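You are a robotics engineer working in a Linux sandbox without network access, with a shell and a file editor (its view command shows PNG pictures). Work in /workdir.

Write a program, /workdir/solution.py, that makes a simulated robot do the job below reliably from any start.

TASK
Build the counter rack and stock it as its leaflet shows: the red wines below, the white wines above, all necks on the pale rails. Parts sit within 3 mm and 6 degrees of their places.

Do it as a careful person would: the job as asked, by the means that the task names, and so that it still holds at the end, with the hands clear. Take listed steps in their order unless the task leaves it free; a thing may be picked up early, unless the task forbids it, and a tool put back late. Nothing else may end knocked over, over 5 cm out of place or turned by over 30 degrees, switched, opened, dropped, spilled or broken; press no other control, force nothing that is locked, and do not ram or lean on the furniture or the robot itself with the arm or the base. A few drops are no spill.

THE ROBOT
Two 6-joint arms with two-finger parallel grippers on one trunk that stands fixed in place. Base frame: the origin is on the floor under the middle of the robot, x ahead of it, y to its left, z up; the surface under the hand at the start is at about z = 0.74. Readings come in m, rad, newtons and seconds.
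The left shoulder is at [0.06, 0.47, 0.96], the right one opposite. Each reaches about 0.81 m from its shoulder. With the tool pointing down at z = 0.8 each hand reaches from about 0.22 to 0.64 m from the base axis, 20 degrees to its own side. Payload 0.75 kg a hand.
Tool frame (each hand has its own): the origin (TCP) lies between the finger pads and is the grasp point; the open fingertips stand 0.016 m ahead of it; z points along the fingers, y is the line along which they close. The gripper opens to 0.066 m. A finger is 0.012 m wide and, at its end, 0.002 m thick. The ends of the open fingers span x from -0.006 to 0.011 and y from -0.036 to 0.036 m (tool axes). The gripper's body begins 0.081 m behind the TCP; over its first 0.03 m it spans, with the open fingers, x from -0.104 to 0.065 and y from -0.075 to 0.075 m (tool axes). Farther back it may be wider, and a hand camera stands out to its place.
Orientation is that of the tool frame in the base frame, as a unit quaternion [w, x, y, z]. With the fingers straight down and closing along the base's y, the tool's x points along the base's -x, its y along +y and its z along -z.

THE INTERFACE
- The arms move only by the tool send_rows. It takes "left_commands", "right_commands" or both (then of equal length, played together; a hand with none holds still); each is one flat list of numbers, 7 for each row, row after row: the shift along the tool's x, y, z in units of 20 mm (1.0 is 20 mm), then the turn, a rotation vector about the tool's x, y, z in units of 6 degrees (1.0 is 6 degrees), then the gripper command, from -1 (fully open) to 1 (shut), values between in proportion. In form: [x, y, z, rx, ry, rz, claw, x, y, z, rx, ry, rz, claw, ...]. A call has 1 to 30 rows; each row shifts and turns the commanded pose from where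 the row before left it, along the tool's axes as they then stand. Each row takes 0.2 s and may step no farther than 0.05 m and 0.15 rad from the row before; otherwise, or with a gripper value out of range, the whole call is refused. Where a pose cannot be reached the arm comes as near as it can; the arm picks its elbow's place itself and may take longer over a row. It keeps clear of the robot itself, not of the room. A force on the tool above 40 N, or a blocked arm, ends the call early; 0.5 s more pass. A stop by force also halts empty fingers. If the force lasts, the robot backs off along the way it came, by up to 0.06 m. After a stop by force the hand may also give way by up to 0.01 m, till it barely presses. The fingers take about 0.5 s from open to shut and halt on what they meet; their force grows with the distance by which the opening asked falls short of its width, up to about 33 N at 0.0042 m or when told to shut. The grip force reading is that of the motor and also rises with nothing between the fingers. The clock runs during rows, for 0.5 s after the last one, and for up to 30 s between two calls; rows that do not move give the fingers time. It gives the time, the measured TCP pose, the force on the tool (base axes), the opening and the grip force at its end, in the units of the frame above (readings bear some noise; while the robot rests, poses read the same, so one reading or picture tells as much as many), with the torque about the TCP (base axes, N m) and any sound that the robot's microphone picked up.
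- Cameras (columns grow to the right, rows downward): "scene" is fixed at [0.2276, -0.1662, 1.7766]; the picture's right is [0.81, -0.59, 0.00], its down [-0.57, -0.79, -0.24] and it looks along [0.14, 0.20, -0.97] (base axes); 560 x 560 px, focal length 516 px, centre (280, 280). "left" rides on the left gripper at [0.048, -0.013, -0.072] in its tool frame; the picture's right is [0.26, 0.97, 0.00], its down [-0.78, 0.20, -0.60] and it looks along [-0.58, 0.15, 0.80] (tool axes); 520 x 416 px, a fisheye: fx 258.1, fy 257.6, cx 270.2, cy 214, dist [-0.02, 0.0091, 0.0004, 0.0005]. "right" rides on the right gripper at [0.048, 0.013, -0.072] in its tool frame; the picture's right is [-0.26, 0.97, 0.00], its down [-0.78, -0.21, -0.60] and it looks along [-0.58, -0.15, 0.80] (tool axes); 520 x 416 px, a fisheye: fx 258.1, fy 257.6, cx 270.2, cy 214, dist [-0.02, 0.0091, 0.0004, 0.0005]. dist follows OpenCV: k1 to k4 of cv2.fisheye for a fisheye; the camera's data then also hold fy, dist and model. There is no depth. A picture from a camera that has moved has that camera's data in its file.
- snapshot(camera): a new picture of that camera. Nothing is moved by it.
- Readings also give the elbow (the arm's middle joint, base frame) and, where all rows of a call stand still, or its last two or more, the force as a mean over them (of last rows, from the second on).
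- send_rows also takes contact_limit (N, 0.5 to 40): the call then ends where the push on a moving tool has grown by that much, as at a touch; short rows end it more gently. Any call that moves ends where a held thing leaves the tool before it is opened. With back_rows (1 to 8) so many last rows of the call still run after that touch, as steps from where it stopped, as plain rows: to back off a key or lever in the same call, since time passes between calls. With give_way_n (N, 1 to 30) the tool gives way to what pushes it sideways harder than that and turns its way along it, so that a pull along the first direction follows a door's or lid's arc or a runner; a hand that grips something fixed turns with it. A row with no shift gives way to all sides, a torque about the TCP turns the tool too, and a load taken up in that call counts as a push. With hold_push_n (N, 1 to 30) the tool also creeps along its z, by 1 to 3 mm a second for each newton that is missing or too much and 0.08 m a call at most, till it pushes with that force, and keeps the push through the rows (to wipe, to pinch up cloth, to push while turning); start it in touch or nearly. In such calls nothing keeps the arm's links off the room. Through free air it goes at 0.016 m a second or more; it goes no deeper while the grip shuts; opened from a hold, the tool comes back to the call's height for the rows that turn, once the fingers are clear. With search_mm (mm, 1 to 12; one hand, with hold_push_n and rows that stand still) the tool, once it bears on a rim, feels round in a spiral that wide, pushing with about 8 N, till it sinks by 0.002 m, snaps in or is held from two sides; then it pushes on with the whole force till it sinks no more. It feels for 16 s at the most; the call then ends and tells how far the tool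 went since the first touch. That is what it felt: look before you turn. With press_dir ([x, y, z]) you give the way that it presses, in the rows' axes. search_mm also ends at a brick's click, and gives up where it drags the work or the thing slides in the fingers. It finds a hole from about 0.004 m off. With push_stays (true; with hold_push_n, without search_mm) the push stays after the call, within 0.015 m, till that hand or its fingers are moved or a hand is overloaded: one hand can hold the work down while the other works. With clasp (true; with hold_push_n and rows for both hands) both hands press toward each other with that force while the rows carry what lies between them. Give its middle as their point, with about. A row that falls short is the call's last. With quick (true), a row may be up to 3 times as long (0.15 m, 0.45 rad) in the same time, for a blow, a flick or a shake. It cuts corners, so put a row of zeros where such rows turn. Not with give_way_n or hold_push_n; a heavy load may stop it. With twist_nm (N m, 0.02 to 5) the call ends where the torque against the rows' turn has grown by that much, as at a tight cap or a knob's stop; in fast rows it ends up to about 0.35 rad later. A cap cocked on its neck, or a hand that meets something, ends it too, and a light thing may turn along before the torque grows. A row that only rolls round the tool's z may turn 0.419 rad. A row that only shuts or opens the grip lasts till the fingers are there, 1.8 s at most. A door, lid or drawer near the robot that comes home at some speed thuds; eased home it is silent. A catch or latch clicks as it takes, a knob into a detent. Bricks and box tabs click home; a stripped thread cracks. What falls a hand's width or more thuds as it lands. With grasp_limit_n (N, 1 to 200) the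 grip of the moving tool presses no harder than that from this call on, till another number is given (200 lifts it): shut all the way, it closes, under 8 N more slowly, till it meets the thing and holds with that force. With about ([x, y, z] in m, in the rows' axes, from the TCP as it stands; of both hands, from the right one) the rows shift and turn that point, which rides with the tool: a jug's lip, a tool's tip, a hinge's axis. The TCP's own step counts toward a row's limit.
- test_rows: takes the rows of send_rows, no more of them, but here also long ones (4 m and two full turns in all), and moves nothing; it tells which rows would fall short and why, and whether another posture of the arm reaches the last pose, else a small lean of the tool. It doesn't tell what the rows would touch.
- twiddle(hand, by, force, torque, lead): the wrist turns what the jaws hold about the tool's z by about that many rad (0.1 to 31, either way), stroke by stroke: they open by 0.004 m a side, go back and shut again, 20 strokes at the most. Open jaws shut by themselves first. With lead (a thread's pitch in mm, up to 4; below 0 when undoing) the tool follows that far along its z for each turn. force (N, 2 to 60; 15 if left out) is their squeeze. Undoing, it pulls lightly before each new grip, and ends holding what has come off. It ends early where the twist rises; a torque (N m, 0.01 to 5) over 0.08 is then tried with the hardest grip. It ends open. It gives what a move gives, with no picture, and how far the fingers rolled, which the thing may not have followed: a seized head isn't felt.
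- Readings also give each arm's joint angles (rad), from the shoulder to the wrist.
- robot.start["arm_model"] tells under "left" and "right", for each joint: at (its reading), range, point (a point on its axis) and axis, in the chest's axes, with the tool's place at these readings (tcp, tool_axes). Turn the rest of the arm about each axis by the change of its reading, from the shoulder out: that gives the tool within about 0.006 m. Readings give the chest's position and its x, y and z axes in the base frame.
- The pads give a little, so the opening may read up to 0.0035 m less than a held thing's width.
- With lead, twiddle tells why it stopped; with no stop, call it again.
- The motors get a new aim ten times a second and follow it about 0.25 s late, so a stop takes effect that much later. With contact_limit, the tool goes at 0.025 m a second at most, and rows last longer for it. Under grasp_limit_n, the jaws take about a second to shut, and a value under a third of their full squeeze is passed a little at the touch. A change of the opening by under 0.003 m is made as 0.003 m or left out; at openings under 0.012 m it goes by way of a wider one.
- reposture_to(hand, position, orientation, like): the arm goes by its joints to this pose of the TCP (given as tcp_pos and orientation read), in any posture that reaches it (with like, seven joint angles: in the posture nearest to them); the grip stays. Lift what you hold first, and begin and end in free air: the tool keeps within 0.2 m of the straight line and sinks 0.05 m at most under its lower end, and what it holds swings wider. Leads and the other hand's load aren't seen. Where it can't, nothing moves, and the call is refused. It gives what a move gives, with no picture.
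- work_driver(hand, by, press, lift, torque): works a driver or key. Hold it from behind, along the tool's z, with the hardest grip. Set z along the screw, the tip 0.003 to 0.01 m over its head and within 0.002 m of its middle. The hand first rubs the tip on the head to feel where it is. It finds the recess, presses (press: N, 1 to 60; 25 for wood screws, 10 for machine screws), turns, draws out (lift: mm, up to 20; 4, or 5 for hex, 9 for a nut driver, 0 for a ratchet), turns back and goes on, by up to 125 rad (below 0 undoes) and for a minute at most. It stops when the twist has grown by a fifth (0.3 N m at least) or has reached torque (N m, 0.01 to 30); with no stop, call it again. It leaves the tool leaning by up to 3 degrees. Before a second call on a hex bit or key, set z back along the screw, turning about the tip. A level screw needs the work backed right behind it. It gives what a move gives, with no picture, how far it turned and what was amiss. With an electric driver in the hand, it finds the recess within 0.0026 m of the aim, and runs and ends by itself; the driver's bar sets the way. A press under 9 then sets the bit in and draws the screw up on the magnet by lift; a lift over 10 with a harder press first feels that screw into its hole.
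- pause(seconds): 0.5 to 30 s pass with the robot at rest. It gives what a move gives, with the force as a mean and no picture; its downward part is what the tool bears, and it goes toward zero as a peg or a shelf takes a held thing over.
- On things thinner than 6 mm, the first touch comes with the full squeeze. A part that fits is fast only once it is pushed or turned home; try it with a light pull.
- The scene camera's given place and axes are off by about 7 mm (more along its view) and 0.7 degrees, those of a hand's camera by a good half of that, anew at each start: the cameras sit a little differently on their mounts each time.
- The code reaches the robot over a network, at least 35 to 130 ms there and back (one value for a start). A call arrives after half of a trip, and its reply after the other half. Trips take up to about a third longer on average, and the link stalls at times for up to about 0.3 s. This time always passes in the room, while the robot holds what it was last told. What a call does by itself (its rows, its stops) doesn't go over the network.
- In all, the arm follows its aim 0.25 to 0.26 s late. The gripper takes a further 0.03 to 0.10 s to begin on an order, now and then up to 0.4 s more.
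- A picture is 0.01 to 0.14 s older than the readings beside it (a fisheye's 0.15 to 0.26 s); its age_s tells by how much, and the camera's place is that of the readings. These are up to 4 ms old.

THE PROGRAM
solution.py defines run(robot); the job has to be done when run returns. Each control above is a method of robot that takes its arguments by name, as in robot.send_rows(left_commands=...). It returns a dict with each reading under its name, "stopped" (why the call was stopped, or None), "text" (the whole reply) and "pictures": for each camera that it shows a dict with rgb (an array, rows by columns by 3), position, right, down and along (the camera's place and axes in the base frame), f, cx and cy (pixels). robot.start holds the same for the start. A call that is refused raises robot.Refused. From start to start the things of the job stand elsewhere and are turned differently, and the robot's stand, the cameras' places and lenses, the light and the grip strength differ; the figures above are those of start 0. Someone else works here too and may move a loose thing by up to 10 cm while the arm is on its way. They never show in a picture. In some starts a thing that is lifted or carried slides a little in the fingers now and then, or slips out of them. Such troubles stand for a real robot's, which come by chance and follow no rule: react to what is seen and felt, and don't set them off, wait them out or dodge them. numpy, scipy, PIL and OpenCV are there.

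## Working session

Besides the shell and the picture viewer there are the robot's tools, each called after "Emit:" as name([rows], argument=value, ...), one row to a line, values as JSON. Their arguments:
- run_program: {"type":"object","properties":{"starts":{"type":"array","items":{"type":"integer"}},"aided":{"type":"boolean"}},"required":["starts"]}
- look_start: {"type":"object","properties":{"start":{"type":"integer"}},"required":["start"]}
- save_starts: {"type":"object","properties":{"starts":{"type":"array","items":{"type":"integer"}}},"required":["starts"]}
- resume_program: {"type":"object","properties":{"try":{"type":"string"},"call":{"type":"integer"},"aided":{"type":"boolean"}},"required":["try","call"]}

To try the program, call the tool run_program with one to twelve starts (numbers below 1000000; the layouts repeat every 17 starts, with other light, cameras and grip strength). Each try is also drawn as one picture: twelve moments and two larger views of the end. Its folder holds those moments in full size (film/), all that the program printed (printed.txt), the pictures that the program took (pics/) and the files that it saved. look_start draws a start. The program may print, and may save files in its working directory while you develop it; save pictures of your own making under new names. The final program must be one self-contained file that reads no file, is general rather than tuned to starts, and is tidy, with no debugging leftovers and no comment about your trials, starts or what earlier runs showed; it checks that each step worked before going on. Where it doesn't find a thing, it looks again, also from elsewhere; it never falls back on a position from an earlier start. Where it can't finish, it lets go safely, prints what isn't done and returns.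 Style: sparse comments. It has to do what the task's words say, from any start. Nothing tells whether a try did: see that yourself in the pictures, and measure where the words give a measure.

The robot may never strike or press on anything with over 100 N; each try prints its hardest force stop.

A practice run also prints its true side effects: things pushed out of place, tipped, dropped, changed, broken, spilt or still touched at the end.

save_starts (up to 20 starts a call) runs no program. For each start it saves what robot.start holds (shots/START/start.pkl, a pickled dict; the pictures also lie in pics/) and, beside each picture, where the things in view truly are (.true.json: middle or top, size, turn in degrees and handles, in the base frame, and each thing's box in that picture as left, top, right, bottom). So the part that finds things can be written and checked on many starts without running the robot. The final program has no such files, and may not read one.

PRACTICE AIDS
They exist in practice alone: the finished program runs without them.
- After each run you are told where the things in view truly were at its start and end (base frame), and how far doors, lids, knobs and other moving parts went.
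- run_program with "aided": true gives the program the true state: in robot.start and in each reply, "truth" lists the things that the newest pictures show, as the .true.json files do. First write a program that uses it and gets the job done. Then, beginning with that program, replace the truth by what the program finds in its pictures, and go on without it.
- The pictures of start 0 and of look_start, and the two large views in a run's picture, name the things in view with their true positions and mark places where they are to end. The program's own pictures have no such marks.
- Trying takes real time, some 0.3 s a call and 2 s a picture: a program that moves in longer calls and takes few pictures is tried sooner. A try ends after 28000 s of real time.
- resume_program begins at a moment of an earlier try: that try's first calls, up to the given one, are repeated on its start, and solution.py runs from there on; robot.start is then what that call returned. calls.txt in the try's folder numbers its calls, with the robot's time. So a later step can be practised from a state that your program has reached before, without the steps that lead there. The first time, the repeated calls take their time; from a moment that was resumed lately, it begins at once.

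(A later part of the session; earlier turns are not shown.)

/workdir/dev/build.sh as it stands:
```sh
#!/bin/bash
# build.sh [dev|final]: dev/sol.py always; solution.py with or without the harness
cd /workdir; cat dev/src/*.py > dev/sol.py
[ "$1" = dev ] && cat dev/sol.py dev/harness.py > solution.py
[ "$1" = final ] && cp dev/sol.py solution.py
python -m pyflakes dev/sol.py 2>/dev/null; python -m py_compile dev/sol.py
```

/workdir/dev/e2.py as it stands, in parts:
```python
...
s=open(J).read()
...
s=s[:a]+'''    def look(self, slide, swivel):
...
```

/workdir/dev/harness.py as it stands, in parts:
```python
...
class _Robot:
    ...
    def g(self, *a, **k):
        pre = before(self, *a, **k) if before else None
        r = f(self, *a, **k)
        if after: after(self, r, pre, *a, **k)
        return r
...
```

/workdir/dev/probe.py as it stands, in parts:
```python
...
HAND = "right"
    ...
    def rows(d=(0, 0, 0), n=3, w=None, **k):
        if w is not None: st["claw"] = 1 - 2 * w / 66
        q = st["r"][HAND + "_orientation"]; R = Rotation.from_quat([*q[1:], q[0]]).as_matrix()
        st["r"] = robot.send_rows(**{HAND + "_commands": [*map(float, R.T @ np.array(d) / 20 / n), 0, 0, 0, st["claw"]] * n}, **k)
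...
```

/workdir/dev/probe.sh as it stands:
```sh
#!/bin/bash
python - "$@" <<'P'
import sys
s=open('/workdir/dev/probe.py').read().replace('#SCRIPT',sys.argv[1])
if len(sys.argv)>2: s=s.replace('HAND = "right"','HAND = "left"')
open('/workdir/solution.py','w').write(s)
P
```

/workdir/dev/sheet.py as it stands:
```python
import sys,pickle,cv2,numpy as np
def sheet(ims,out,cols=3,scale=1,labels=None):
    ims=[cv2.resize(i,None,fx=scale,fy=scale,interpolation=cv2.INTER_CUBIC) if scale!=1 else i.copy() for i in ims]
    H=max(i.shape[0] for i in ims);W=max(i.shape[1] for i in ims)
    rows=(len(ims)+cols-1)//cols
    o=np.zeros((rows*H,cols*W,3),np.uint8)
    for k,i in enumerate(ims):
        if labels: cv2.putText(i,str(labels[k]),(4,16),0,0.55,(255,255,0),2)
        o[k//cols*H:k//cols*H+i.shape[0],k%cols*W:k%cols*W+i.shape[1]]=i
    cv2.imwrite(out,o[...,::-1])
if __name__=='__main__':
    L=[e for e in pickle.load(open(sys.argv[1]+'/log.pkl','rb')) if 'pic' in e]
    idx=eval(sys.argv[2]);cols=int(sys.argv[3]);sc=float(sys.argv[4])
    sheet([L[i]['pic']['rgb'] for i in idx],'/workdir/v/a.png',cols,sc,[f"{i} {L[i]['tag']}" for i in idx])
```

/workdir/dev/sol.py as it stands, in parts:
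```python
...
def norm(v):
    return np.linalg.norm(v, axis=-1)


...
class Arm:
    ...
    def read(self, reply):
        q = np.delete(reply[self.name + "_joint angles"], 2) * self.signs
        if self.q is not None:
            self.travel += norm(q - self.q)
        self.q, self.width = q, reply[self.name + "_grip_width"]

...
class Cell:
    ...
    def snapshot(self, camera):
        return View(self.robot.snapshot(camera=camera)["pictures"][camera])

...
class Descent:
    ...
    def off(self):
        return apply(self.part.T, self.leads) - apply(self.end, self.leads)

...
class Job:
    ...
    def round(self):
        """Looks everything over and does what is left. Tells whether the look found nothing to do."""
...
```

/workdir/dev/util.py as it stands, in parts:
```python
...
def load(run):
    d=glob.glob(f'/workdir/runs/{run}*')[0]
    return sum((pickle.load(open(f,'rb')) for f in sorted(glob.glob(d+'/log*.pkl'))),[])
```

```bash
cd /workdir/dev; cp sol.py /tmp/sol_h.py; nohup python t67.py 031_start20{0,1,3,4} 032_start2{08,12,13,14} > /tmp/a.txt 2>&1 &
cd /workdir/dev; cat src/60_plan.py; cat t20.py; for s in 209 210 211 215; do grep -h "SURVEY\|TROUBLE" ../runs/032_start$s/trace.txt | tail -n 2 | cut -c1-260; done
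```

```text
# ---------------------------------------------------------------- choosing how to take and set down

HOVER = 55 * MM
BOTTLE_BALANCE = -18 * MM
EASY, HARD, CRAMPED = 5, 14, 20  # costs of a move


class Grips:
    """Ways to hold a part: the tool's frames in the part's frame, with their widths and costs."""

    def __init__(self, rows):
        self.frames, self.widths, self.costs = (np.array(column) for column in zip(*rows))


def pinch(point, closing, approach, depth):
    """The tool's frame with the point between the pads, by the depth ahead of the TCP."""
    x = np.cross(closing, approach)
    return frame(point - depth * approach - PAD_X * x, np.c_[x, closing, approach])


def post_grips():
    for tilt, z in itertools.product(range(-90, 91, 6), (5, 17)):
        blind = np.exp(-((tilt - 31) / 14) ** 2)
        yield (pinch(z * MM * EZ, EY, ry(tilt * DEG) @ -EZ, (12 if abs(tilt) > 40 else 8) * MM), 2 * POST_R,
               min(((tilt + 9) / 28) ** 2, 3) + blind + (z > 5))
    # A post that lies against something is taken by a pin, or with the very tips.
    for tilt, (z, depth, width) in itertools.product((-102, -90, -78, 78, 90, 102), ((0, 15, 13), (15, 15, 13), (29, 13, 8))):
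        yield pinch(z * MM * EZ, EY, ry(tilt * DEG) @ -EZ, depth * MM), width * MM, 8


def bottle_grips():
    for tilt, roll in itertools.product(range(-48, 49, 6), range(-36, 37, 4)):
        R = rz(roll * DEG) @ ry(tilt * DEG)
        yield (pinch(BOTTLE_BALANCE * EZ, R @ -EY, R @ EX, (4 if abs(roll) < 22 else 7.5) * MM), 2 * BOTTLE_R,
               (tilt / 35) ** 2 + (roll / 20) ** 2)
    # So is a bottle that lies against another one.
    for tilt, roll in itertools.product((-12, 0, 12, 24), (-44, -40, -36, 36, 40, 44)):
        R = rz(roll * DEG) @ ry(tilt * DEG)
        yield pinch(BOTTLE_BALANCE * EZ, R @ -EY, R @ EX, 11 * MM), 45 * MM, 8


def rail_grips():
    for face, y, tilt, side in itertools.product(range(4), (0, -74, 74, -90, 90), range(-54, 55, 9), (1, -1)):
        R = ry(face * np.pi / 2) @ rx(tilt * DEG)
        yield (pinch(y * MM * EY + 2 * MM * ry(face * np.pi / 2) @ EZ, R @ EX * side, R @ -EZ, 9 * MM),
               2 * RAIL_HALF[2 * (face % 2)], (tilt / 35) ** 2 + (y / 60) ** 2)


GRIPS = {"post": Grips(post_grips())}
GRIPS.update(dict.fromkeys(BOTTLES, Grips(bottle_grips())))
GRIPS.update(dict.fromkeys(RAILS, Grips(rail_grips())))
HULL = hand_points(0.04)[cv2.convexHull(hand_points(0.04)[:, [0, 2]].astype(np.float32), returnPoints=False)[:, 0]]


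def opening_for(width):
    return min(width + 13 * MM, FULL_WIDTH - 2 * MM)


def way_out(T):
    """The direction nearest to straight up in which open fingers leave a part."""
    return unit(EZ - T[2, 1] * T[:3, 1])


def alike(kind, purpose):
    """Turns of a part that serve as well to take, seat, lay down or hand over, with their costs."""
    if kind == "post":
        return [(rz(a * DEG) @ rx(end), 0) for a in range(0, 360, 8) for end in (0, np.pi)]
    if kind in BOTTLES:
        return [(rz(a * DEG), 7 * (abs(a) > 5) + abs(a) / 4) for a in ((0,) if purpose == "take" else range(-28, 29, 4))]
    if purpose in ("take", "lay"):
        return [(ry(a * DEG), (a / 12) ** 2) for a in range(-28, 29, 7)]
    return [(np.eye(3), 0)] + [(rz(np.pi), 0)] * (purpose == "seat")


def closeness(T, width, part, things):
    """The cost of an open hand in this pose coming close to things; infinite if it would touch them."""
    P = apply(T, hand_points(opening_for(width)))
    body = np.arange(len(P)) >= 2 * len(FINGER_POINTS)
    around, below = clearance(P + np.array([0, 0.4, 0.8])[:, None, None] * HOVER * way_out(T), things)
    room = np.array([(around[:, ~body].min() - 2.5 * MM) / 0.004, (below[:, ~body].min() + 1 * MM) / 0.0035,
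                     (min(around[:, body].min(), below[:, body].min(), part.distance(P[body]).min()) - 6 * MM) / 0.008])
    return 3 * np.exp(-room).sum() + CRAMPED * (room[0] < 0) if (room > (-0.6, 0, 0)).all() else np.inf


class Stance:
    """A part in one place, and what it costs each arm to have its hand on it there."""

    def __init__(self, cell, part, T, purpose, grips=None, things=None):
        self.part, self.T = part, T
        self.grips = grips or GRIPS[part.kind]
        self.things = things or cell.things(part)
        turns, costs = zip(*alike(part.kind, purpose))
        self.variants = T @ frames([np.zeros(3)], turns)
        if purpose == "lay":
            self.variants[:, 2, 3] += (part.shape.skin @ T[2, :3]).min() - (part.shape.skin @ self.variants[:, 2, :3].T).min(0)
        self.tools = self.variants[:, None] @ self.grips.frames
        heights = self.tools[..., 2, :3] @ HULL.T + self.tools[..., 2, 3:]
        fair = (self.tools[..., 2, 2] < -0.35) & (heights.min(-1) > TABLE_Z)
        extra = np.array(costs)[:, None] + sum(4 * np.exp(-(((self.tools - failed) * (2, 2, 2, 15)) ** 2).sum((2, 3)))
                                               for failed in cell.shunned)
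        self.checked = np.zeros(fair.shape, bool)
        self.costs = {}
        for arm in cell.arms:
            self.costs[arm] = np.full(fair.shape, np.inf)
            if fair.any():
                self.costs[arm][fair] = arm.strain(self.tools[fair], part.kind in BOTTLES)
            self.costs[arm] += extra

    def check(self, k, n):
        cost = closeness(self.tools[k, n], self.grips.widths[n], Thing(self.part.kind, self.T), self.things)
        self.checked[k, n] = True
        for costs in self.costs.values():
            costs[k, n] += cost


def best_grip(arm, stances):
    """The cheapest grip that serves the arm in all the stances: its cost, its number and the variant in each."""
    for _ in range(900):
        total = stances[0].grips.costs + sum(stance.costs[arm].min(0) for stance in stances)
        n = total.argmin()
        variants = [stance.costs[arm][:, n].argmin() for stance in stances]
        unchecked = [(stance, k) for stance, k in zip(stances, variants) if not stance.checked[k, n]]
        if total[n] == np.inf or not unchecked:
            return total[n], n, variants
        unchecked[0][0].check(unchecked[0][1], n)
    return np.inf, n, variants


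class Move:
    """The best way for one of the arms to hold a part through all the stances."""

    def __init__(self, arms, *stances):
        (self.cost, n, variants), self.arm = min(((best_grip(arm, stances), arm) for arm in arms), key=lambda option: option[0][0])
        first, last = stances[0], stances[-1]
        self.part, self.grip, self.width = first.part, first.grips.frames[n], first.grips.widths[n]
        self.approach = inv(first.T) @ first.tools[variants[0], n]
        self.stop, self.end = last.T, last.variants[variants[-1]]


def free_places(cell, part, things, aloft, count):
    """Poses clear of the things: on the board or in its holders, or else aloft between the arms."""
    rng = np.random.default_rng(cell.surveys)
    R = LYING if part.kind not in RAILS else np.eye(3) if abs(part.axis[2]) > 0.7 else levelled(part)
    poses = [cell.board.T @ frame(at + PIN_END * EZ) for at in BLOCKS if part.kind == "post"]
    poses = [T for T in poses if clearance(apply(T, part.shape.skin), things)[0].min() > 20 * MM]
    for x, y, z, yaw, roll in rng.uniform(-1, 1, (3000, 5)):
        T = frame(cell.board.p + BOARD_HALF * (x, y, 0) - (part.shape.skin @ R[2]).min() * EZ, rz(np.pi * yaw) @ R)
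        if aloft:
            T = frame((0.36 + 0.08 * x, 0.12 * y, 0.92 + 0.04 * z), rz(np.pi * yaw) @ ry(np.pi * roll / 2))
        P = apply(T, part.shape.skin[::3])
        around, below = clearance(P + 2 * MM * EZ, things)
        on_board = (np.abs(local(cell.board.T, P)[:, :2]) < BOARD_HALF[:2] - 5 * MM).all()
        if around.min() > 22 * MM and below.min() > 1.5 * MM and (aloft or on_board and norm(T[:3, 3] - part.p) > 40 * MM):
            poses.append(T)
            if len(poses) >= count:
                break
    return poses
from util import *
class Rb:
    def __init__(s,st): s.start=st
def job_for(s):
    st=pickle.load(open(f'/workdir/shots/{s}/start.pkl','rb'))
    j=Job(Rb(st));c=j.cell
    tt=[Thing(*r) for r in pickle.load(open(f'/workdir/dev/lay/layout{s}.pkl','rb'))]
    M=frame([t for t in true_things(truth(s)) if t.kind=='board'][0].p)@inv(tt[0].T)
    for t in tt: t.T=M@t.T
    c.board,c.base,c.leaflet=tt[:3];c.parts=tt[3:]
    for t in c.parts:
        if t.kind in BOTTLES: t.T=frame(t.p,rz(np.pi)@LYING)
        c.tidy(t)
    return j
if __name__=='__main__':
  for s in map(int,sys.argv[1:]):
    j=job_for(s);c=j.cell;t0=time.time();out=[]
    try:
      for _ in range(16):
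        step=j.open_step()
        if not step: break
        m,slot=j.choose(step);part=m.part;part.seat=None;T0=part.T
        tag=''
        if slot and norm(m.end[:3,3]-c.place(slot)[:3,3])<1e-3: part.seat=slot;c.tidy(part);part.T=c.place(slot)
        elif m.end[2,3]<0.8: part.T=frame(m.end[:3,3],levelled(Thing(part.kind,m.end)));c.tidy(part);tag='LAY%s'%(part.p*1000).round()
        else: part.seat=slot;part.T=c.place(slot);tag='AIR'
        if part.kind in BOTTLES and abs(m.end[2,0]+1)>1e-3: tag+='ROLL%.0f'%np.degrees(np.arccos(-m.end[2,0]))
        el=min(m.arm.rough_joints(T)[2] for T in (T0@m.approach,m.end@m.grip))
        out.append(f"{part.kind[:2]}:{m.cost:.1f}{m.arm.name[0]}{tag}"+(f"(e{el:.2f})" if el<(1.15 if part.kind in BOTTLES else .85) else ""))
    except Trouble as e: out.append(str(e))
    print(s,'%.1fs'%(time.time()-t0),' '.join(out),flush=True)
 971.8 SURVEY 10 re[389 -143 796] wh[391 -355 776] wh[393 -443 777] re[389 -71 796] pa[581 -204 765] da[545 182 763] po[451 -194 813] po[445 -16 812] po[331 -19 812] po[723 163 749]
 971.8 TROUBLE a post part is out of reach
 982.4 SURVEY 9 re[408 49 796] wh[408 -253 776] re[417 -22 796] wh[407 -341 776] pa[575 -133 765] da[630 21 760] po[348 96 812] po[744 -293 749] po[366 -80 813]
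 982.4 TROUBLE a post part is out of reach
 959.8 SURVEY 10 re[364 -176 796] wh[355 -383 776] wh[355 -471 776] re[362 -104 796] pa[520 -363 764] da[566 -27 762] po[310 -51 813] po[307 -228 813] po[689 180 755] po[752 190 763]
 959.8 TROUBLE a post part is out of reach
 698.5 SURVEY 10 re[367 33 796] wh[360 -250 776] wh[360 -338 776] re[371 -39 796] pa[538 -189 765] da[544 222 765] po[424 89 813] po[433 -90 813] po[318 -95 813] po[715 254 749]
 698.5 TROUBLE a post part is out of reach
```

```bash
cd /workdir/dev; cat probe.py; cat exp3.py; grep -n "grasp_limit" -B3 -A6 exp1.py | head -40; sed -n 256,262p ../runs/032_start209/calls.txt; cat /tmp/a.txt | tail -n 6
```

```text
import numpy as np
from scipy.spatial.transform import Rotation
HAND = "right"
def run(robot):
    st = {"r": robot.start, "claw": 1.0}
    def show(tag):
        r = robot.snapshot(camera=HAND); tr = r["truth"]; tr = tr["things"] if isinstance(tr, dict) else tr
        p = np.array(st["r"][HAND + "_tcp_pos"])
        print(tag, [(t["name"].split()[-1], [round(1000 * v) for v in t["centre"]], t["tilt"]) for t in tr if "base" in t["name"] or ("post" in t["name"] and np.linalg.norm(t["centre"] - p) < 0.06)],
              st["r"][HAND + "_force"], st["r"][HAND + "_grip_width"], st["r"][HAND + "_gripper_force"], "STOP" * bool(st["r"].get("stopped")))
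    def rows(d=(0, 0, 0), n=3, w=None, **k):
        if w is not None: st["claw"] = 1 - 2 * w / 66
        q = st["r"][HAND + "_orientation"]; R = Rotation.from_quat([*q[1:], q[0]]).as_matrix()
        st["r"] = robot.send_rows(**{HAND + "_commands": [*map(float, R.T @ np.array(d) / 20 / n), 0, 0, 0, st["claw"]] * n}, **k)
    #SCRIPT

def _exp(robot):
    job = Job(robot); cell = job.cell
    variant = min(abs(robot.start["left_tcp_pos"][0] - k) for k in [0.3785, 0.3303, 0.3515, 0.3378]) < 0.0003
    cell.survey()
    rng = np.random.default_rng(int(abs(robot.start["left_tcp_pos"][0]) * 1e6))
    if variant:
        insert0, let_go0 = Descent.insert, Job.let_go
        def insert(self):
            insert0(self)
            a = rng.uniform(0, 6.3); v = np.array([np.cos(a), np.sin(a), 0]) * 2.6 * MM
            for _ in range(3):
                if norm(self.lean - v) > 0.7 * MM:
                    self.arm.nudge(shifted(self.arm.T, (1 * MM - self.height) * EZ - self.lean + v), [self.pinch], self.tolerance, free=False); self.look(0.45, 2)
        def let_go(self, arm):
            w = arm.width; arm.held = None
            arm.grip(w + 1.2 * MM); arm.grip(arm.opening); cell.snapshot(arm.name)
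            _say("EXP half open", [(t["centre"], t["tilt"]) for t in _state["truth"] if "post" in t["name"] and norm(np.array(t["centre"]) - arm.T[:3, 3]) < 0.05])
            let_go0(self, arm)
        Descent.insert, Job.let_go = insert, let_go
    posts = sorted([p for p in cell.parts if p.kind == "post"], key=lambda p: abs(p.axis[2]))[:2]
    done = 0
    for k in range(60):
        if done >= 20: break
        part = posts[k % 2]
        empty = [s for s in STEPS[1] if not cell.occupant(s)]
        slot = empty[rng.integers(len(empty))]
        move = Move(cell.arms, Stance(cell, part, part.T, "take"), Stance(cell, part, cell.place(slot), "seat"))
        if move.cost > 12: continue
        try:
            job.take(move); job.deliver(move.arm, slot); done += 1
        except Trouble as t:
            print("trouble after", done, t); break
        if not part.seat: break
    print("variant", variant, "done", done)
_run = _exp
27-        d.step((h + 3) * MM); d.step(h * MM)
28-        s = "h %.1f tilt %d ax %d soft %d: est h %.1f true %s" % (h, tilt, ax, soft, d.height * 1000, truth()[:2])
29-        if soft:
30:            r = robot.send_rows(**{arm.name + "_commands": [0, 0, 0, 0, 0, 0, 1] * 6}, grasp_limit_n=soft); arm.read(r)
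31-            cell.snapshot(arm.name); s += " | soft %s w %.1f" % (truth()[:2], arm.width * 1000)
32-        arm.held = None; arm.opening = 0.03
33:        r = robot.send_rows(**{arm.name + "_commands": [0, 0, 0, 0, 0, 0, 1 - 2 * 0.03 / 0.066] * 5}, grasp_limit_n=200); arm.read(r)
34-        cell.snapshot(arm.name); t = truth(); s += " | open %s" % (t,)
35-        _say("EXP", s)
36-        if t[0] > 1 or abs(t[1][2] - 0.812) > 0.002: print("BLOW", s); return
37-        d.pose = pose0; part.T = d.end
38-        cell.look(arm, part, spread(1, 0.5))
39-        arm.settle(d.end @ inv(hold0), np.array([0.7, 0.7, 1.2]) * MM, 3)
256 310.3 s send_rows
257 310.3 s snapshot
258 311.5 s send_rows
259 311.6 s snapshot
260 313.2 s send_rows
261 315.4 s send_rows
262 315.4 s snapshot
```

```bash
cd /workdir/dev; ./probe.sh 'show("start")
    for g in (6, 3, 1):
        rows(n=3, grasp_limit_n=g); show("g%d" % g)
    rows(w=21); show("21")
    rows(w=32); show("32")' left
```

```text
(no output)
```

Emit:
resume_program(try="032_start209", call=259, aided=true)

```text
start 209: the program ran to its end; ended at 319 s after 11 calls; force stops 0; side effects: none; picture: runs/035_start209/film.png
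truly, at the start (base frame, m): brass rack post middle [0.386, 0.321, 0.749], turned 173.0 degrees; brass rack post middle [0.499, -0.061, 0.785], turned -108.0 degrees; brass rack post middle [0.476, 0.047, 0.785], turned 136.0 degrees; brass rack post middle [0.433, -0.265, 0.785], turned -105.0 degrees; pale neck rail middle [0.56, -0.198, 0.764], turned -112.0 degrees; dark body rail middle [0.532, 0.188, 0.764], turned 75.0 degrees; sealed red quarter bottle middle [0.365, 0.145, 0.775], turned 90.0 degrees; sealed red quarter bottle middle [0.365, 0.233, 0.775], turned 90.0 degrees; sealed white quarter bottle middle [0.365, -0.345, 0.775], turned 90.0 degrees; sealed white quarter bottle middle [0.365, -0.433, 0.775], turned 90.0 degrees; bottle rack base middle [0.369, -0.1, 0.77], turned -90.0 degrees; counter rack work board middle [0.409, -0.1, 0.751], turned -90.0 degrees; counter rack leaflet middle [0.754, -0.034, 0.873], turned -86.0 degrees
truly, at the end (base frame, m): brass rack post middle [0.312, -0.01, 0.812], turned -101.0 degrees; brass rack post middle [0.499, -0.061, 0.785], turned -109.0 degrees; brass rack post middle [0.476, 0.047, 0.785], turned 136.0 degrees; brass rack post middle [0.433, -0.265, 0.785], turned -105.0 degrees; pale neck rail middle [0.56, -0.198, 0.764], turned -112.0 degrees; dark body rail middle [0.532, 0.188, 0.764], turned 75.0 degrees; sealed red quarter bottle middle [0.367, -0.136, 0.796], turned 90.0 degrees; sealed red quarter bottle middle [0.368, -0.064, 0.796], turned 90.0 degrees; sealed white quarter bottle middle [0.365, -0.345, 0.776], turned 90.0 degrees; sealed white quarter bottle middle [0.365, -0.433, 0.776], turned 90.0 degrees; bottle rack base middle [0.369, -0.1, 0.77], turned -90.0 degrees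; counter rack work board middle [0.409, -0.1, 0.751], turned -90.0 degrees; counter rack leaflet middle [0.754, -0.034, 0.873], turned -86.0 degrees
start [('post', [313, -9, 813], 4), ('base', [369, -100, 770], 0)] [-4.0, 3.3, 4.0] 0.017 33.0 
g6 [('post', [313, -9, 813], 4), ('base', [369, -100, 770], 0)] [0.8, 0.2, 3.1] 0.0175 8.3 
g3 [('post', [313, -9, 813], 4), ('base', [369, -100, 770], 0)] [1.2, 0.6, 2.5] 0.0175 4.4 
g1 [('post', [313, -9, 813], 4), ('base', [369, -100, 770], 0)] [-8.1, 5.9, 5.0] 0.0175 3.4 
21 [('post', [312, -10, 812], 0), ('base', [369, -100, 770], 0)] [-9.6, 8.2, 3.6] 0.021 0.1 
32 [('post', [312, -10, 812], 0), ('base', [369, -100, 770], 0)] [-7.2, 6.7, 2.9] 0.032 0.1
```

```bash
cd /workdir/dev; cat > cyc.txt <<'E'
def state():
        tr = robot.snapshot(camera=HAND)["truth"]; tr = tr["things"] if isinstance(tr, dict) else tr
        p = np.array(st["r"][HAND + "_tcp_pos"])
        t = min([t for t in tr if "post" in t["name"]] or tr, key=lambda t: np.linalg.norm(t["centre"] - p))
        b = [t for t in tr if "base" in t["name"]]
        return np.array(t["centre"]) * 1000, min(t["tilt"], 180 - t["tilt"]), np.array(b[0]["centre"]) * 1000 if b else np.zeros(3)
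    def release(m):
        if m == "g":
            rows(n=3, grasp_limit_n=1); rows(w=21)
        if m == "s":
            rows(w=17.3); rows(w=20.4)
        rows(w=32, grasp_limit_n=200)
    rng = np.random.default_rng(SEED)
    release("g"); home, _, base = state(); out = []
    tcp0 = np.array(st["r"][HAND + "_tcp_pos"]) * 1000 + CENTRE
    def go(to):
        for _ in range(3):
            d = to - np.array(st["r"][HAND + "_tcp_pos"]) * 1000
            if np.linalg.norm(d) > 0.8: rows(d, n=2)
    for m in PLAN:
        go(tcp0); rows(w=0); rows((0, 0, 6), n=2); go(tcp0 + (0, 0, 1.2))
        a = rng.uniform(0, 6.3)
        for k in range(8):
            c, tilt, b = state()
            if tilt >= TILT: break
            rows((1.7 * np.cos(a), 1.7 * np.sin(a), 0), n=1)
        release(m); c2, t2, b2 = state()
        out.append("%s%d/%d>%d" % (m, tilt, c[2] - 812, t2) + ("/z%d" % (c2[2] - 812)) * int(c2[2] != 812) + ("/B%.0f" % np.linalg.norm(b2 - b)) * int(np.linalg.norm(b2 - b) > 1.5))
        if np.linalg.norm(c2 - home) > 7: out.append("BOOM"); break
        tcp0 += c2 - home; home = c2
    print(" ".join(out))
E
./probe.sh "SEED, CENTRE, PLAN, TILT = 1, np.array([-2.5, -2.5, -0.5]), 'g' * 14 + 's' * 14 + 'f' * 30, 4
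    $(cat cyc.txt)" left
```

```text
(no output)
```

Emit:
resume_program(try="032_start209", call=259, aided=true)

```text
start 209: the program ran to its end; ended at 335 s after 32 calls; force stops 1, the hardest at 40 N; side effects: rack post is still touched; picture: runs/036_start209/film.png
truly, at the start (base frame, m): brass rack post middle [0.386, 0.321, 0.749], turned 173.0 degrees; brass rack post middle [0.499, -0.061, 0.785], turned -108.0 degrees; brass rack post middle [0.476, 0.047, 0.785], turned 136.0 degrees; brass rack post middle [0.433, -0.265, 0.785], turned -105.0 degrees; pale neck rail middle [0.56, -0.198, 0.764], turned -112.0 degrees; dark body rail middle [0.532, 0.188, 0.764], turned 75.0 degrees; sealed red quarter bottle middle [0.365, 0.145, 0.775], turned 90.0 degrees; sealed red quarter bottle middle [0.365, 0.233, 0.775], turned 90.0 degrees; sealed white quarter bottle middle [0.365, -0.345, 0.775], turned 90.0 degrees; sealed white quarter bottle middle [0.365, -0.433, 0.775], turned 90.0 degrees; bottle rack base middle [0.369, -0.1, 0.77], turned -90.0 degrees; counter rack work board middle [0.409, -0.1, 0.751], turned -90.0 degrees; counter rack leaflet middle [0.754, -0.034, 0.873], turned -86.0 degrees
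truly, at the end (base frame, m): brass rack post middle [0.291, -0.008, 0.813], turned -50.0 degrees; brass rack post middle [0.499, -0.061, 0.785], turned -109.0 degrees; brass rack post middle [0.476, 0.047, 0.785], turned 136.0 degrees; brass rack post middle [0.433, -0.265, 0.785], turned -105.0 degrees; pale neck rail middle [0.56, -0.198, 0.764], turned -112.0 degrees; dark body rail middle [0.532, 0.188, 0.764], turned 75.0 degrees; sealed red quarter bottle middle [0.355, -0.126, 0.796], turned 96.0 degrees; sealed red quarter bottle middle [0.355, -0.044, 0.802], turned 86.0 degrees; sealed white quarter bottle middle [0.365, -0.345, 0.776], turned 90.0 degrees; sealed white quarter bottle middle [0.365, -0.433, 0.776], turned 90.0 degrees; bottle rack base middle [0.356, -0.09, 0.77], turned -84.0 degrees; counter rack work board middle [0.409, -0.1, 0.751], turned -90.0 degrees; counter rack leaflet middle [0.754, -0.034, 0.873], turned -86.0 degrees
g1/6>4/z1/B14 BOOM
```

```bash
cd /workdir/dev; grep -n "PIN\|HOLE\|POST" src/20_shapes.py | head -30; tail -n 6 /tmp/a.txt; cat > t70.py <<'E'
import glob,re,numpy as np
J=[]
for f in sorted(glob.glob('/workdir/runs/02[7-9]*/trace.txt')+glob.glob('/workdir/runs/03[01]*/trace.txt')):
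    L=open(f).read().splitlines();put=False
    for i,l in enumerate(L):
        if 'PUT' in l: put=True
        if 'OFF' in l: off=re.search(r'OFF \[(.*?)\] miss (\S+) turn (\S+)',l).groups()
        if ' err[' in l and 'held' in l: err=re.search(r'err\[(.*?)\] tilt (\d+)',l).groups()
        if ' err[' in l and 'held' not in l: err2=re.search(r'err\[(.*?)\] tilt (\d+)',l).groups()
        if 'JUDGE' in l and put:
            put=False
            if 'post' in l:
                o=np.array(off[0].split(),float);e=np.array(err[0].split(),float);j=np.array(re.search(r'\[(.*?)\]',l).group(1).split(),float)
                J.append(np.r_[o,e,min(int(err[1]),180-int(err[1])),j,np.array(err2[0].split(),float)])
J=np.array(J);print(len(J));np.set_printoptions(precision=2,suppress=True)
print('mean',J.mean(0));print('sd',J.std(0))
print('tilt',np.bincount(J[:,6].astype(int)))
print('true z held',np.histogram(J[:,2]-J[:,5],np.arange(-1.25,3,.5)))
print('est z held',np.histogram(J[:,2],np.arange(-1.25,3,.5))[0])
print('true final',np.histogram(np.hypot(*(J[:,7:9]-J[:,10:12]).T),np.arange(0,3,.3))[0])
print('seen final',np.histogram(np.hypot(*(J[:,7:9]).T),np.arange(0,3,.3))[0])
E
python t70.py
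```

```text
6:HOLE_Y, HOLE_R = 89 * MM, 5.65 * MM
10:POST_R, POST_HALF = 9 * MM, 22.5 * MM
11:PIN_R, PIN_END = 5 * MM, 35.5 * MM
80:                               + [ring(half[2] * EZ, HOLE_R, hole=True)] * hole)
95:                               + [ring((0, y, z), HOLE_R, hole=True) for y in (-HOLE_Y, HOLE_Y) for z in (-h, h)])
127:        self.half = np.array([POST_R, POST_R, PIN_END])
129:        super().__init__([[(-POST_HALF, POST_R), (POST_HALF, POST_R)]]
130:                         + [[(s * POST_HALF, PIN_R), (s * (PIN_END - chamfer), PIN_R)] for s in (-1, 1)],
131:                         [(s * POST_HALF, POST_R, 28) for s in (-1, 1)]
132:                         + [(s * PIN_END, PIN_R - chamfer, 16) for s in (-1, 1)])
135:        return np.minimum(rod_distance(P, POST_R, POST_HALF), rod_distance(P, PIN_R, PIN_END))
234:PIN = PIN_END - POST_HALF
236:STOREY = 2 * (POST_HALF + RAIL_HALF[2])
251:         [Slot("post", (x, y, RAIL_TOP + POST_HALF)) for x in (-RAIL_X, RAIL_X) for y in (-HOLE_Y, HOLE_Y)],
032_start214 75 post [1.  1.5 1.8 1.5 1.8 1.9] [  0.77  46.02   0.67 262.68   0.71  87.  ]
red 197 rms [0.54 0.54 1.05 0.56 0.55 1.04] mean [-0.   -0.09  0.76 -0.04 -0.11  0.77] max [1.5 1.5 3.5 1.6 1.5 3.4]
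post 527 rms [0.67 0.57 0.77 0.69 0.66 0.8 ] mean [-0.29  0.14  0.38 -0.1   0.16  0.44] max [2.2 1.6 3.4 2.5 2.  3.8]
dark 92 rms [0.6  0.48 0.5  0.64 0.46 0.55] mean [-0.34 -0.06  0.08 -0.4  -0.11  0.19] max [1.8 1.3 1.9 1.7 1.2 2.1]
pale 103 rms [0.77 0.81 0.63 0.7  0.68 0.6 ] mean [-0.25  0.03 -0.13 -0.3  -0.03  0.16] max [2.3 1.6 2.9 1.5 1.5 3. ]
white 129 rms [0.49 0.51 0.79 0.5  0.42 0.89] mean [ 0.12 -0.19  0.59  0.05 -0.2   0.73] max [1.3 1.5 3.6 1.3 1.2 3.6]
104
mean [-0.06  0.01  0.4  -0.29  0.18 -0.04  0.67  0.03  0.13 -0.13 -0.25  0.24
  0.37]
sd [0.35 0.45 0.37 0.84 0.67 0.48 0.64 0.26 0.38 0.45 0.85 0.67 0.45]
tilt [38 65  0  0  0  1]
true z held (array([ 0, 10,  0, 91,  0,  3,  0,  0]), array([-1.25, -0.75, -0.25,  0.25,  0.75,  1.25,  1.75,  2.25,  2.75]))
est z held [ 0  3 31 54 15  0  0  1]
true final [ 6 35 20 17 11  6  2  3  1]
seen final [37 36 29  1  1  0  0  0  0]
```

```bash
cd /workdir/dev; cat > t71.py <<'E'
from util import *
import glob
R=[]
for d in sorted(glob.glob('/workdir/runs/02[2-9]*')+glob.glob('/workdir/runs/03[012]*')):
    run=d.split('/')[-1]
    try: L=load(run)
    except Exception: continue
    for a,b in zip(L,L[1:]):
        if a['held'] and not b['held'] and a['things'][-1][0]=='post' and a['truth']:
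            T=a['things'][-1][1];g=lambda e:e['truth']['things'] if isinstance(e['truth'],dict) else e['truth']
            pa,pb=([t for t in g(e) if 'post' in t['name']] for e in (a,b))
            if not pa or not pb: continue
            pa=min(pa,key=lambda t:norm(t['centre']-T[:3,3]));pb=min(pb,key=lambda t:norm(np.array(t['centre'])-pa['centre']))
            if abs(pa['centre'][2]-0.813)>0.004: continue
            R.append((run,min(pa['tilt'],180-pa['tilt']),pa['centre'][2],pa['foot_top_z'],(pb['yaw']-pa['yaw']+180)%360-180,pb['tilt'],pb['centre'][2]))
pickle.dump(R,open('/tmp/R.pkl','wb'))
import collections
G=collections.defaultdict(list)
for r in R: G[r[1],r[2],tuple(r[3])].append('%d'%r[4]+('(t%d)'%r[5] if r[5]%180 else '')+('z' if r[6]!=0.812 else ''))
for k in sorted(G): print(k,' '.join(G[k]))
E
timeout 550 python t71.py; df -h /workdir | tail -1
```

```text
(0, 0.812, (0.777, 0.848)) 0 0 0 0 0 0 0
(0, 0.813, (0.777, 0.848)) 0 0 0 0 0 0 0 0 0 0 0 0 0 0 0 0 0 0 0 0
(0, 0.813, (0.778, 0.849)) 0 0 0
(1, 0.813, (0.777, 0.848)) 0 0 0 0 0 0 0 0 0 0 0 0 0 0 0 0 0 0 0 0 0 0 0 0 0 0 0 0 0 0 0 0 152(t90)z 0 0 0 0 0 0 0 0 0 0 0 0 0
(1, 0.813, (0.777, 0.849)) 0 0 0 0 0
(1, 0.813, (0.778, 0.849)) 0
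(1, 0.814, (0.778, 0.849)) 0
(1, 0.814, (0.778, 0.85)) 0
(1, 0.814, (0.779, 0.85)) 0
(1, 0.816, (0.781, 0.852)) 0z
(2, 0.813, (0.777, 0.849)) -44(t90)z
(4, 0.813, (0.777, 0.849)) -123z
(5, 0.814, (0.778, 0.851)) 0
/dev/vda        252G  8.5G   73G  11% /
```

```bash
cd /workdir/runs; grep -l "EXP half" */trace.txt; for f in $(grep -l "EXP half" */trace.txt); do cat $(dirname $f)/printed.txt | head -3; awk '/held.*tilt/{t=$NF} /EXP half/{printf "%s>%s ", t, $NF} END{print ""}' $f; done; grep -l "variant" */printed.txt | while read f; do echo $f $(head -2 $f); done
```

```text
026_start0/trace.txt
026_start1/trace.txt
026_start36/trace.txt
trouble after 1 the post part is not where it should be
variant True done 1
sim 182 s, real 290 s, looks 51, troubles 1
3>3)] 1>5)] 
trouble after 3 the post part is not where it should be
variant True done 3
sim 284 s, real 409 s, looks 85, troubles 1
2>1)] 2>3)] 1>4)] 3>[] 
trouble after 2 the post part is not where it should be
variant True done 2
sim 170 s, real 283 s, looks 48, troubles 1
1>1)] 3>3)] 
026_start0/printed.txt trouble after 1 the post part is not where it should be variant True done 1
026_start1/printed.txt trouble after 3 the post part is not where it should be variant True done 3
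026_start22/printed.txt variant False done 20 sim 1072 s, real 1412 s, looks 436, troubles 0
026_start36/printed.txt trouble after 2 the post part is not where it should be variant True done 2
026_start37/printed.txt variant False done 20 sim 1060 s, real 1295 s, looks 407, troubles 0
026_start45/printed.txt variant False done 20 sim 1066 s, real 1287 s, looks 372, troubles 0
026_start47/printed.txt trouble after 16 the left arm was stopped: the force on the tool passed its limit at 40 N (the readings are from after the stop) variant False done 16
```

```bash
cd /workdir/dev; n=$(grep -n "look 90 " ../runs/032_start210/trace.txt | cut -d: -f1); sed -n "$((n-30)),$((n+1))p" ../runs/032_start210/trace.txt | sed 's/board.*slid/slid/' | cut -c1-150; cat > t72.py <<'E'
import glob,re,numpy as np
J=[];N=[]
v=lambda s:np.array(s.split(),float)
for f in sorted(glob.glob('/workdir/runs/02[6-9]*/trace.txt')+glob.glob('/workdir/runs/03[012]*/trace.txt')):
    put=False;D=M=F=F0=np.zeros(3);n=0
    for l in open(f):
        if 'TAKE' in l: kind=l.split()[2]
        if 'PUT' in l: put=kind=='post'
        if 'follow' in l: M=M+v(re.search(r'miss \[(.*?)\]',l).group(1));F=v(re.search(r'F \[(.*?)\]',l).group(1));n+=1
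        if ' d[' in l: D=D+v(re.search(r' d\[(.*?)\]',l).group(1));tilt=l.split()[-1]
        if 'SINK' in l: D=M=np.zeros(3);F0=F;n=0
        if ' grip ' in l and 'TAKE' not in l and put or 'STOPPED' in l and put:
            put=False;J.append([np.hypot(*D[:2]),np.hypot(*M[:2]),np.hypot(*(F-F0)[:2]),D[2],n]);N.append((f.split('/')[-2],l.split()[0],tilt))
J=np.array(J);print(len(J),np.percentile(J,[25,50,75,90,97],axis=0).round(1).T)
for j,n in zip(J,N):
    if n[0] in('026_start0','026_start1','026_start36') or (n[0][-3:],n[1]) in (('210','288.6'),('215','162.1'),('209','313.2')): print(n,j.round(1))
E
python t72.py
```

```text
 278.0    follow 1 miss [-0.3 -1.1 -0.5] [0 -0 2 -3 2 1] F [-7 -8 0] w 16.9
 278.0 look 83 c206 r 0.2s d[0.1 0.5 0.5][0.1 -0.1 -0.0] slid[0.1 0.0 0.1][-0.0 0.2 0.0] err[-0.4 0.5 0.2] tilt 0
 278.0   OFF [-0.3 -0.9 21.7] miss 1.6 turn 0.8 aside [0.0 0.0]
 278.0   STEP 17.2 push 0.0
 279.2    follow 1 miss [-0.1 -0.1 0.3] [0 0 -2 0 4 6] F [-7 -8 1] w 16.9
 279.2 look 84 c208 r 0.2s d[-0.6 -0.7 -1.4][-0.3 0.2 0.1] slid[-0.1 -0.0 0.1][-0.0 -0.0 0.0] err[-0.6 0.3 0.6] tilt 0
 279.2   OFF [-0.6 -1.2 16.1] miss 2.5 turn 1.2 aside [0.0 0.0]
 279.2   SINK
 279.2   STEP 11.6 push 0.0
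 280.5    follow 1 miss [-0.2 -0.3 0.3] [0 -1 0 0 2 3] F [-5 -7 2] w 16.9
 280.5 look 85 c210 r 0.2s d[0.3 0.2 0.3][0.0 -0.0 0.1] slid[-0.1 -0.0 -0.0][-0.0 -0.3 -0.3] err[0.3 0.4 0.9] tilt 0
 280.5   OFF [0.4 0.1 12.4] miss 0.8 turn 0.8 aside [0.0 0.0]
 280.5   STEP 7.9 push 0.0
 281.8    follow 1 miss [1.4 1.5 3.8] [0 -7 0 -1 -6 0] F [0 -0 4] w 16.9
 281.8 look 86 c212 r 0.2s d[-0.2 0.0 0.4][-0.0 0.0 0.0] slid[0.3 0.0 -0.3][0.0 2.9 -0.1] err[-0.7 0.7 0.8] tilt 3
 281.8   OFF [0.5 0.3 12.4] miss 1.0 turn 3.2 aside [0.0 0.0]
 281.8   STEP 5.6 push 0.0
 283.1    follow 1 miss [0.4 0.8 0.4] [0 4 -8 1 9 -1] F [11 12 -5] w 16.7
 283.1 look 87 c214 r 0.2s d[-0.0 0.1 -0.3][-0.1 0.1 0.1] slid[0.2 0.0 0.0][-0.1 1.3 0.4] err[0.2 -0.3 0.4] tilt 1
 283.1   OFF [-0.5 -0.1 6.0] miss 0.9 turn 2.3 aside [0.0 0.0]
 283.1   STEP 1.5 push 0.0
 284.4    follow 1 miss [-0.0 0.0 0.9] [0 -2 0 0 1 -1] F [10 11 -5] w 16.7
 284.4 look 88 c216 r 0.2s d[-0.1 0.2 -0.0][-0.1 0.1 0.0] slid[-0.1 -0.0 -0.1][0.1 -0.4 -0.1] err[-0.4 0.2 0.2] tilt 1
 284.4   OFF [-0.1 0.4 2.7] miss 0.8 turn 0.3 aside [0.0 0.0]
 284.4   STEP 0.0 push 0.4
 285.6    follow 1 miss [-0.5 -0.6 -0.3] [0 -1 3 0 -0 0] F [7 10 -1] w 16.7
 285.6 look 89 c218 r 0.2s d[0.3 0.4 0.9][0.1 -0.0 0.0] slid[-0.0 0.0 -0.0][-0.0 -0.0 0.1] err[0.2 0.7 0.3] tilt 1
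 285.6   OFF [-0.3 0.2 0.8] miss 0.7 turn 0.7 aside [0.0 0.0]
 285.6   STEP 0.0 push 1.1
 286.9    follow 1 miss [-0.0 -0.1 -0.0] [0 0 0 0 0 -2] F [2 2 2] w 16.7
 286.9 look 90 c220 r 0.2s d[-0.2 -0.3 0.0][-0.0 0.1 -0.1] slid[0.0 -0.0 -0.0][0.0 0.1 0.0] err[0.2 0.7 0.4] tilt 1
 286.9   OFF [-0.3 0.2 1.0] miss 0.7 turn 0.6 aside [0.0 0.0]
259 [[ 0.3  0.5  0.8  1.2  3.2]
 [ 0.7  1.4  2.3  3.5  8.2]
 [ 2.9  7.2 13.6 21.4 30. ]
 [-0.4 -0.1  0.3  0.7  1. ]
 [ 4.   4.   5.   6.  27. ]]
('026_start0', '131.3', '3') [ 1.2  9.9 14.9 -0.6  7. ]
('026_start0', '177.2', '1') [ 0.6  3.6  2.2 -0.4 10. ]
('026_start1', '128.5', '2') [0.4 8.4 2.2 0.3 8. ]
('026_start1', '188.2', '2') [ 0.7  7.3  8.6 -0.7  8. ]
('026_start1', '240.1', '1') [ 0.7  4.9  0.  -1.2  8. ]
('026_start1', '279.0', '3') [ 1.3  2.   8.6 -0.8  7. ]
('026_start36', '115.9', '1') [ 0.7  7.7 11.3  0.7  8. ]
('026_start36', '160.0', '3') [ 0.8  8.7  7.2 -0.7  9. ]
('032_start209', '313.2', '4') [0.8 0.5 1.  0.1 4. ]
('032_start210', '288.6', '1') [ 0.6  1.7 13.5  1.3  6. ]
('032_start215', '162.1', '2') [ 0.4  0.5  3.2 -0.5  3. ]
```

```bash
cd /workdir/dev; ./build.sh dev
```

```text
(no output)
```

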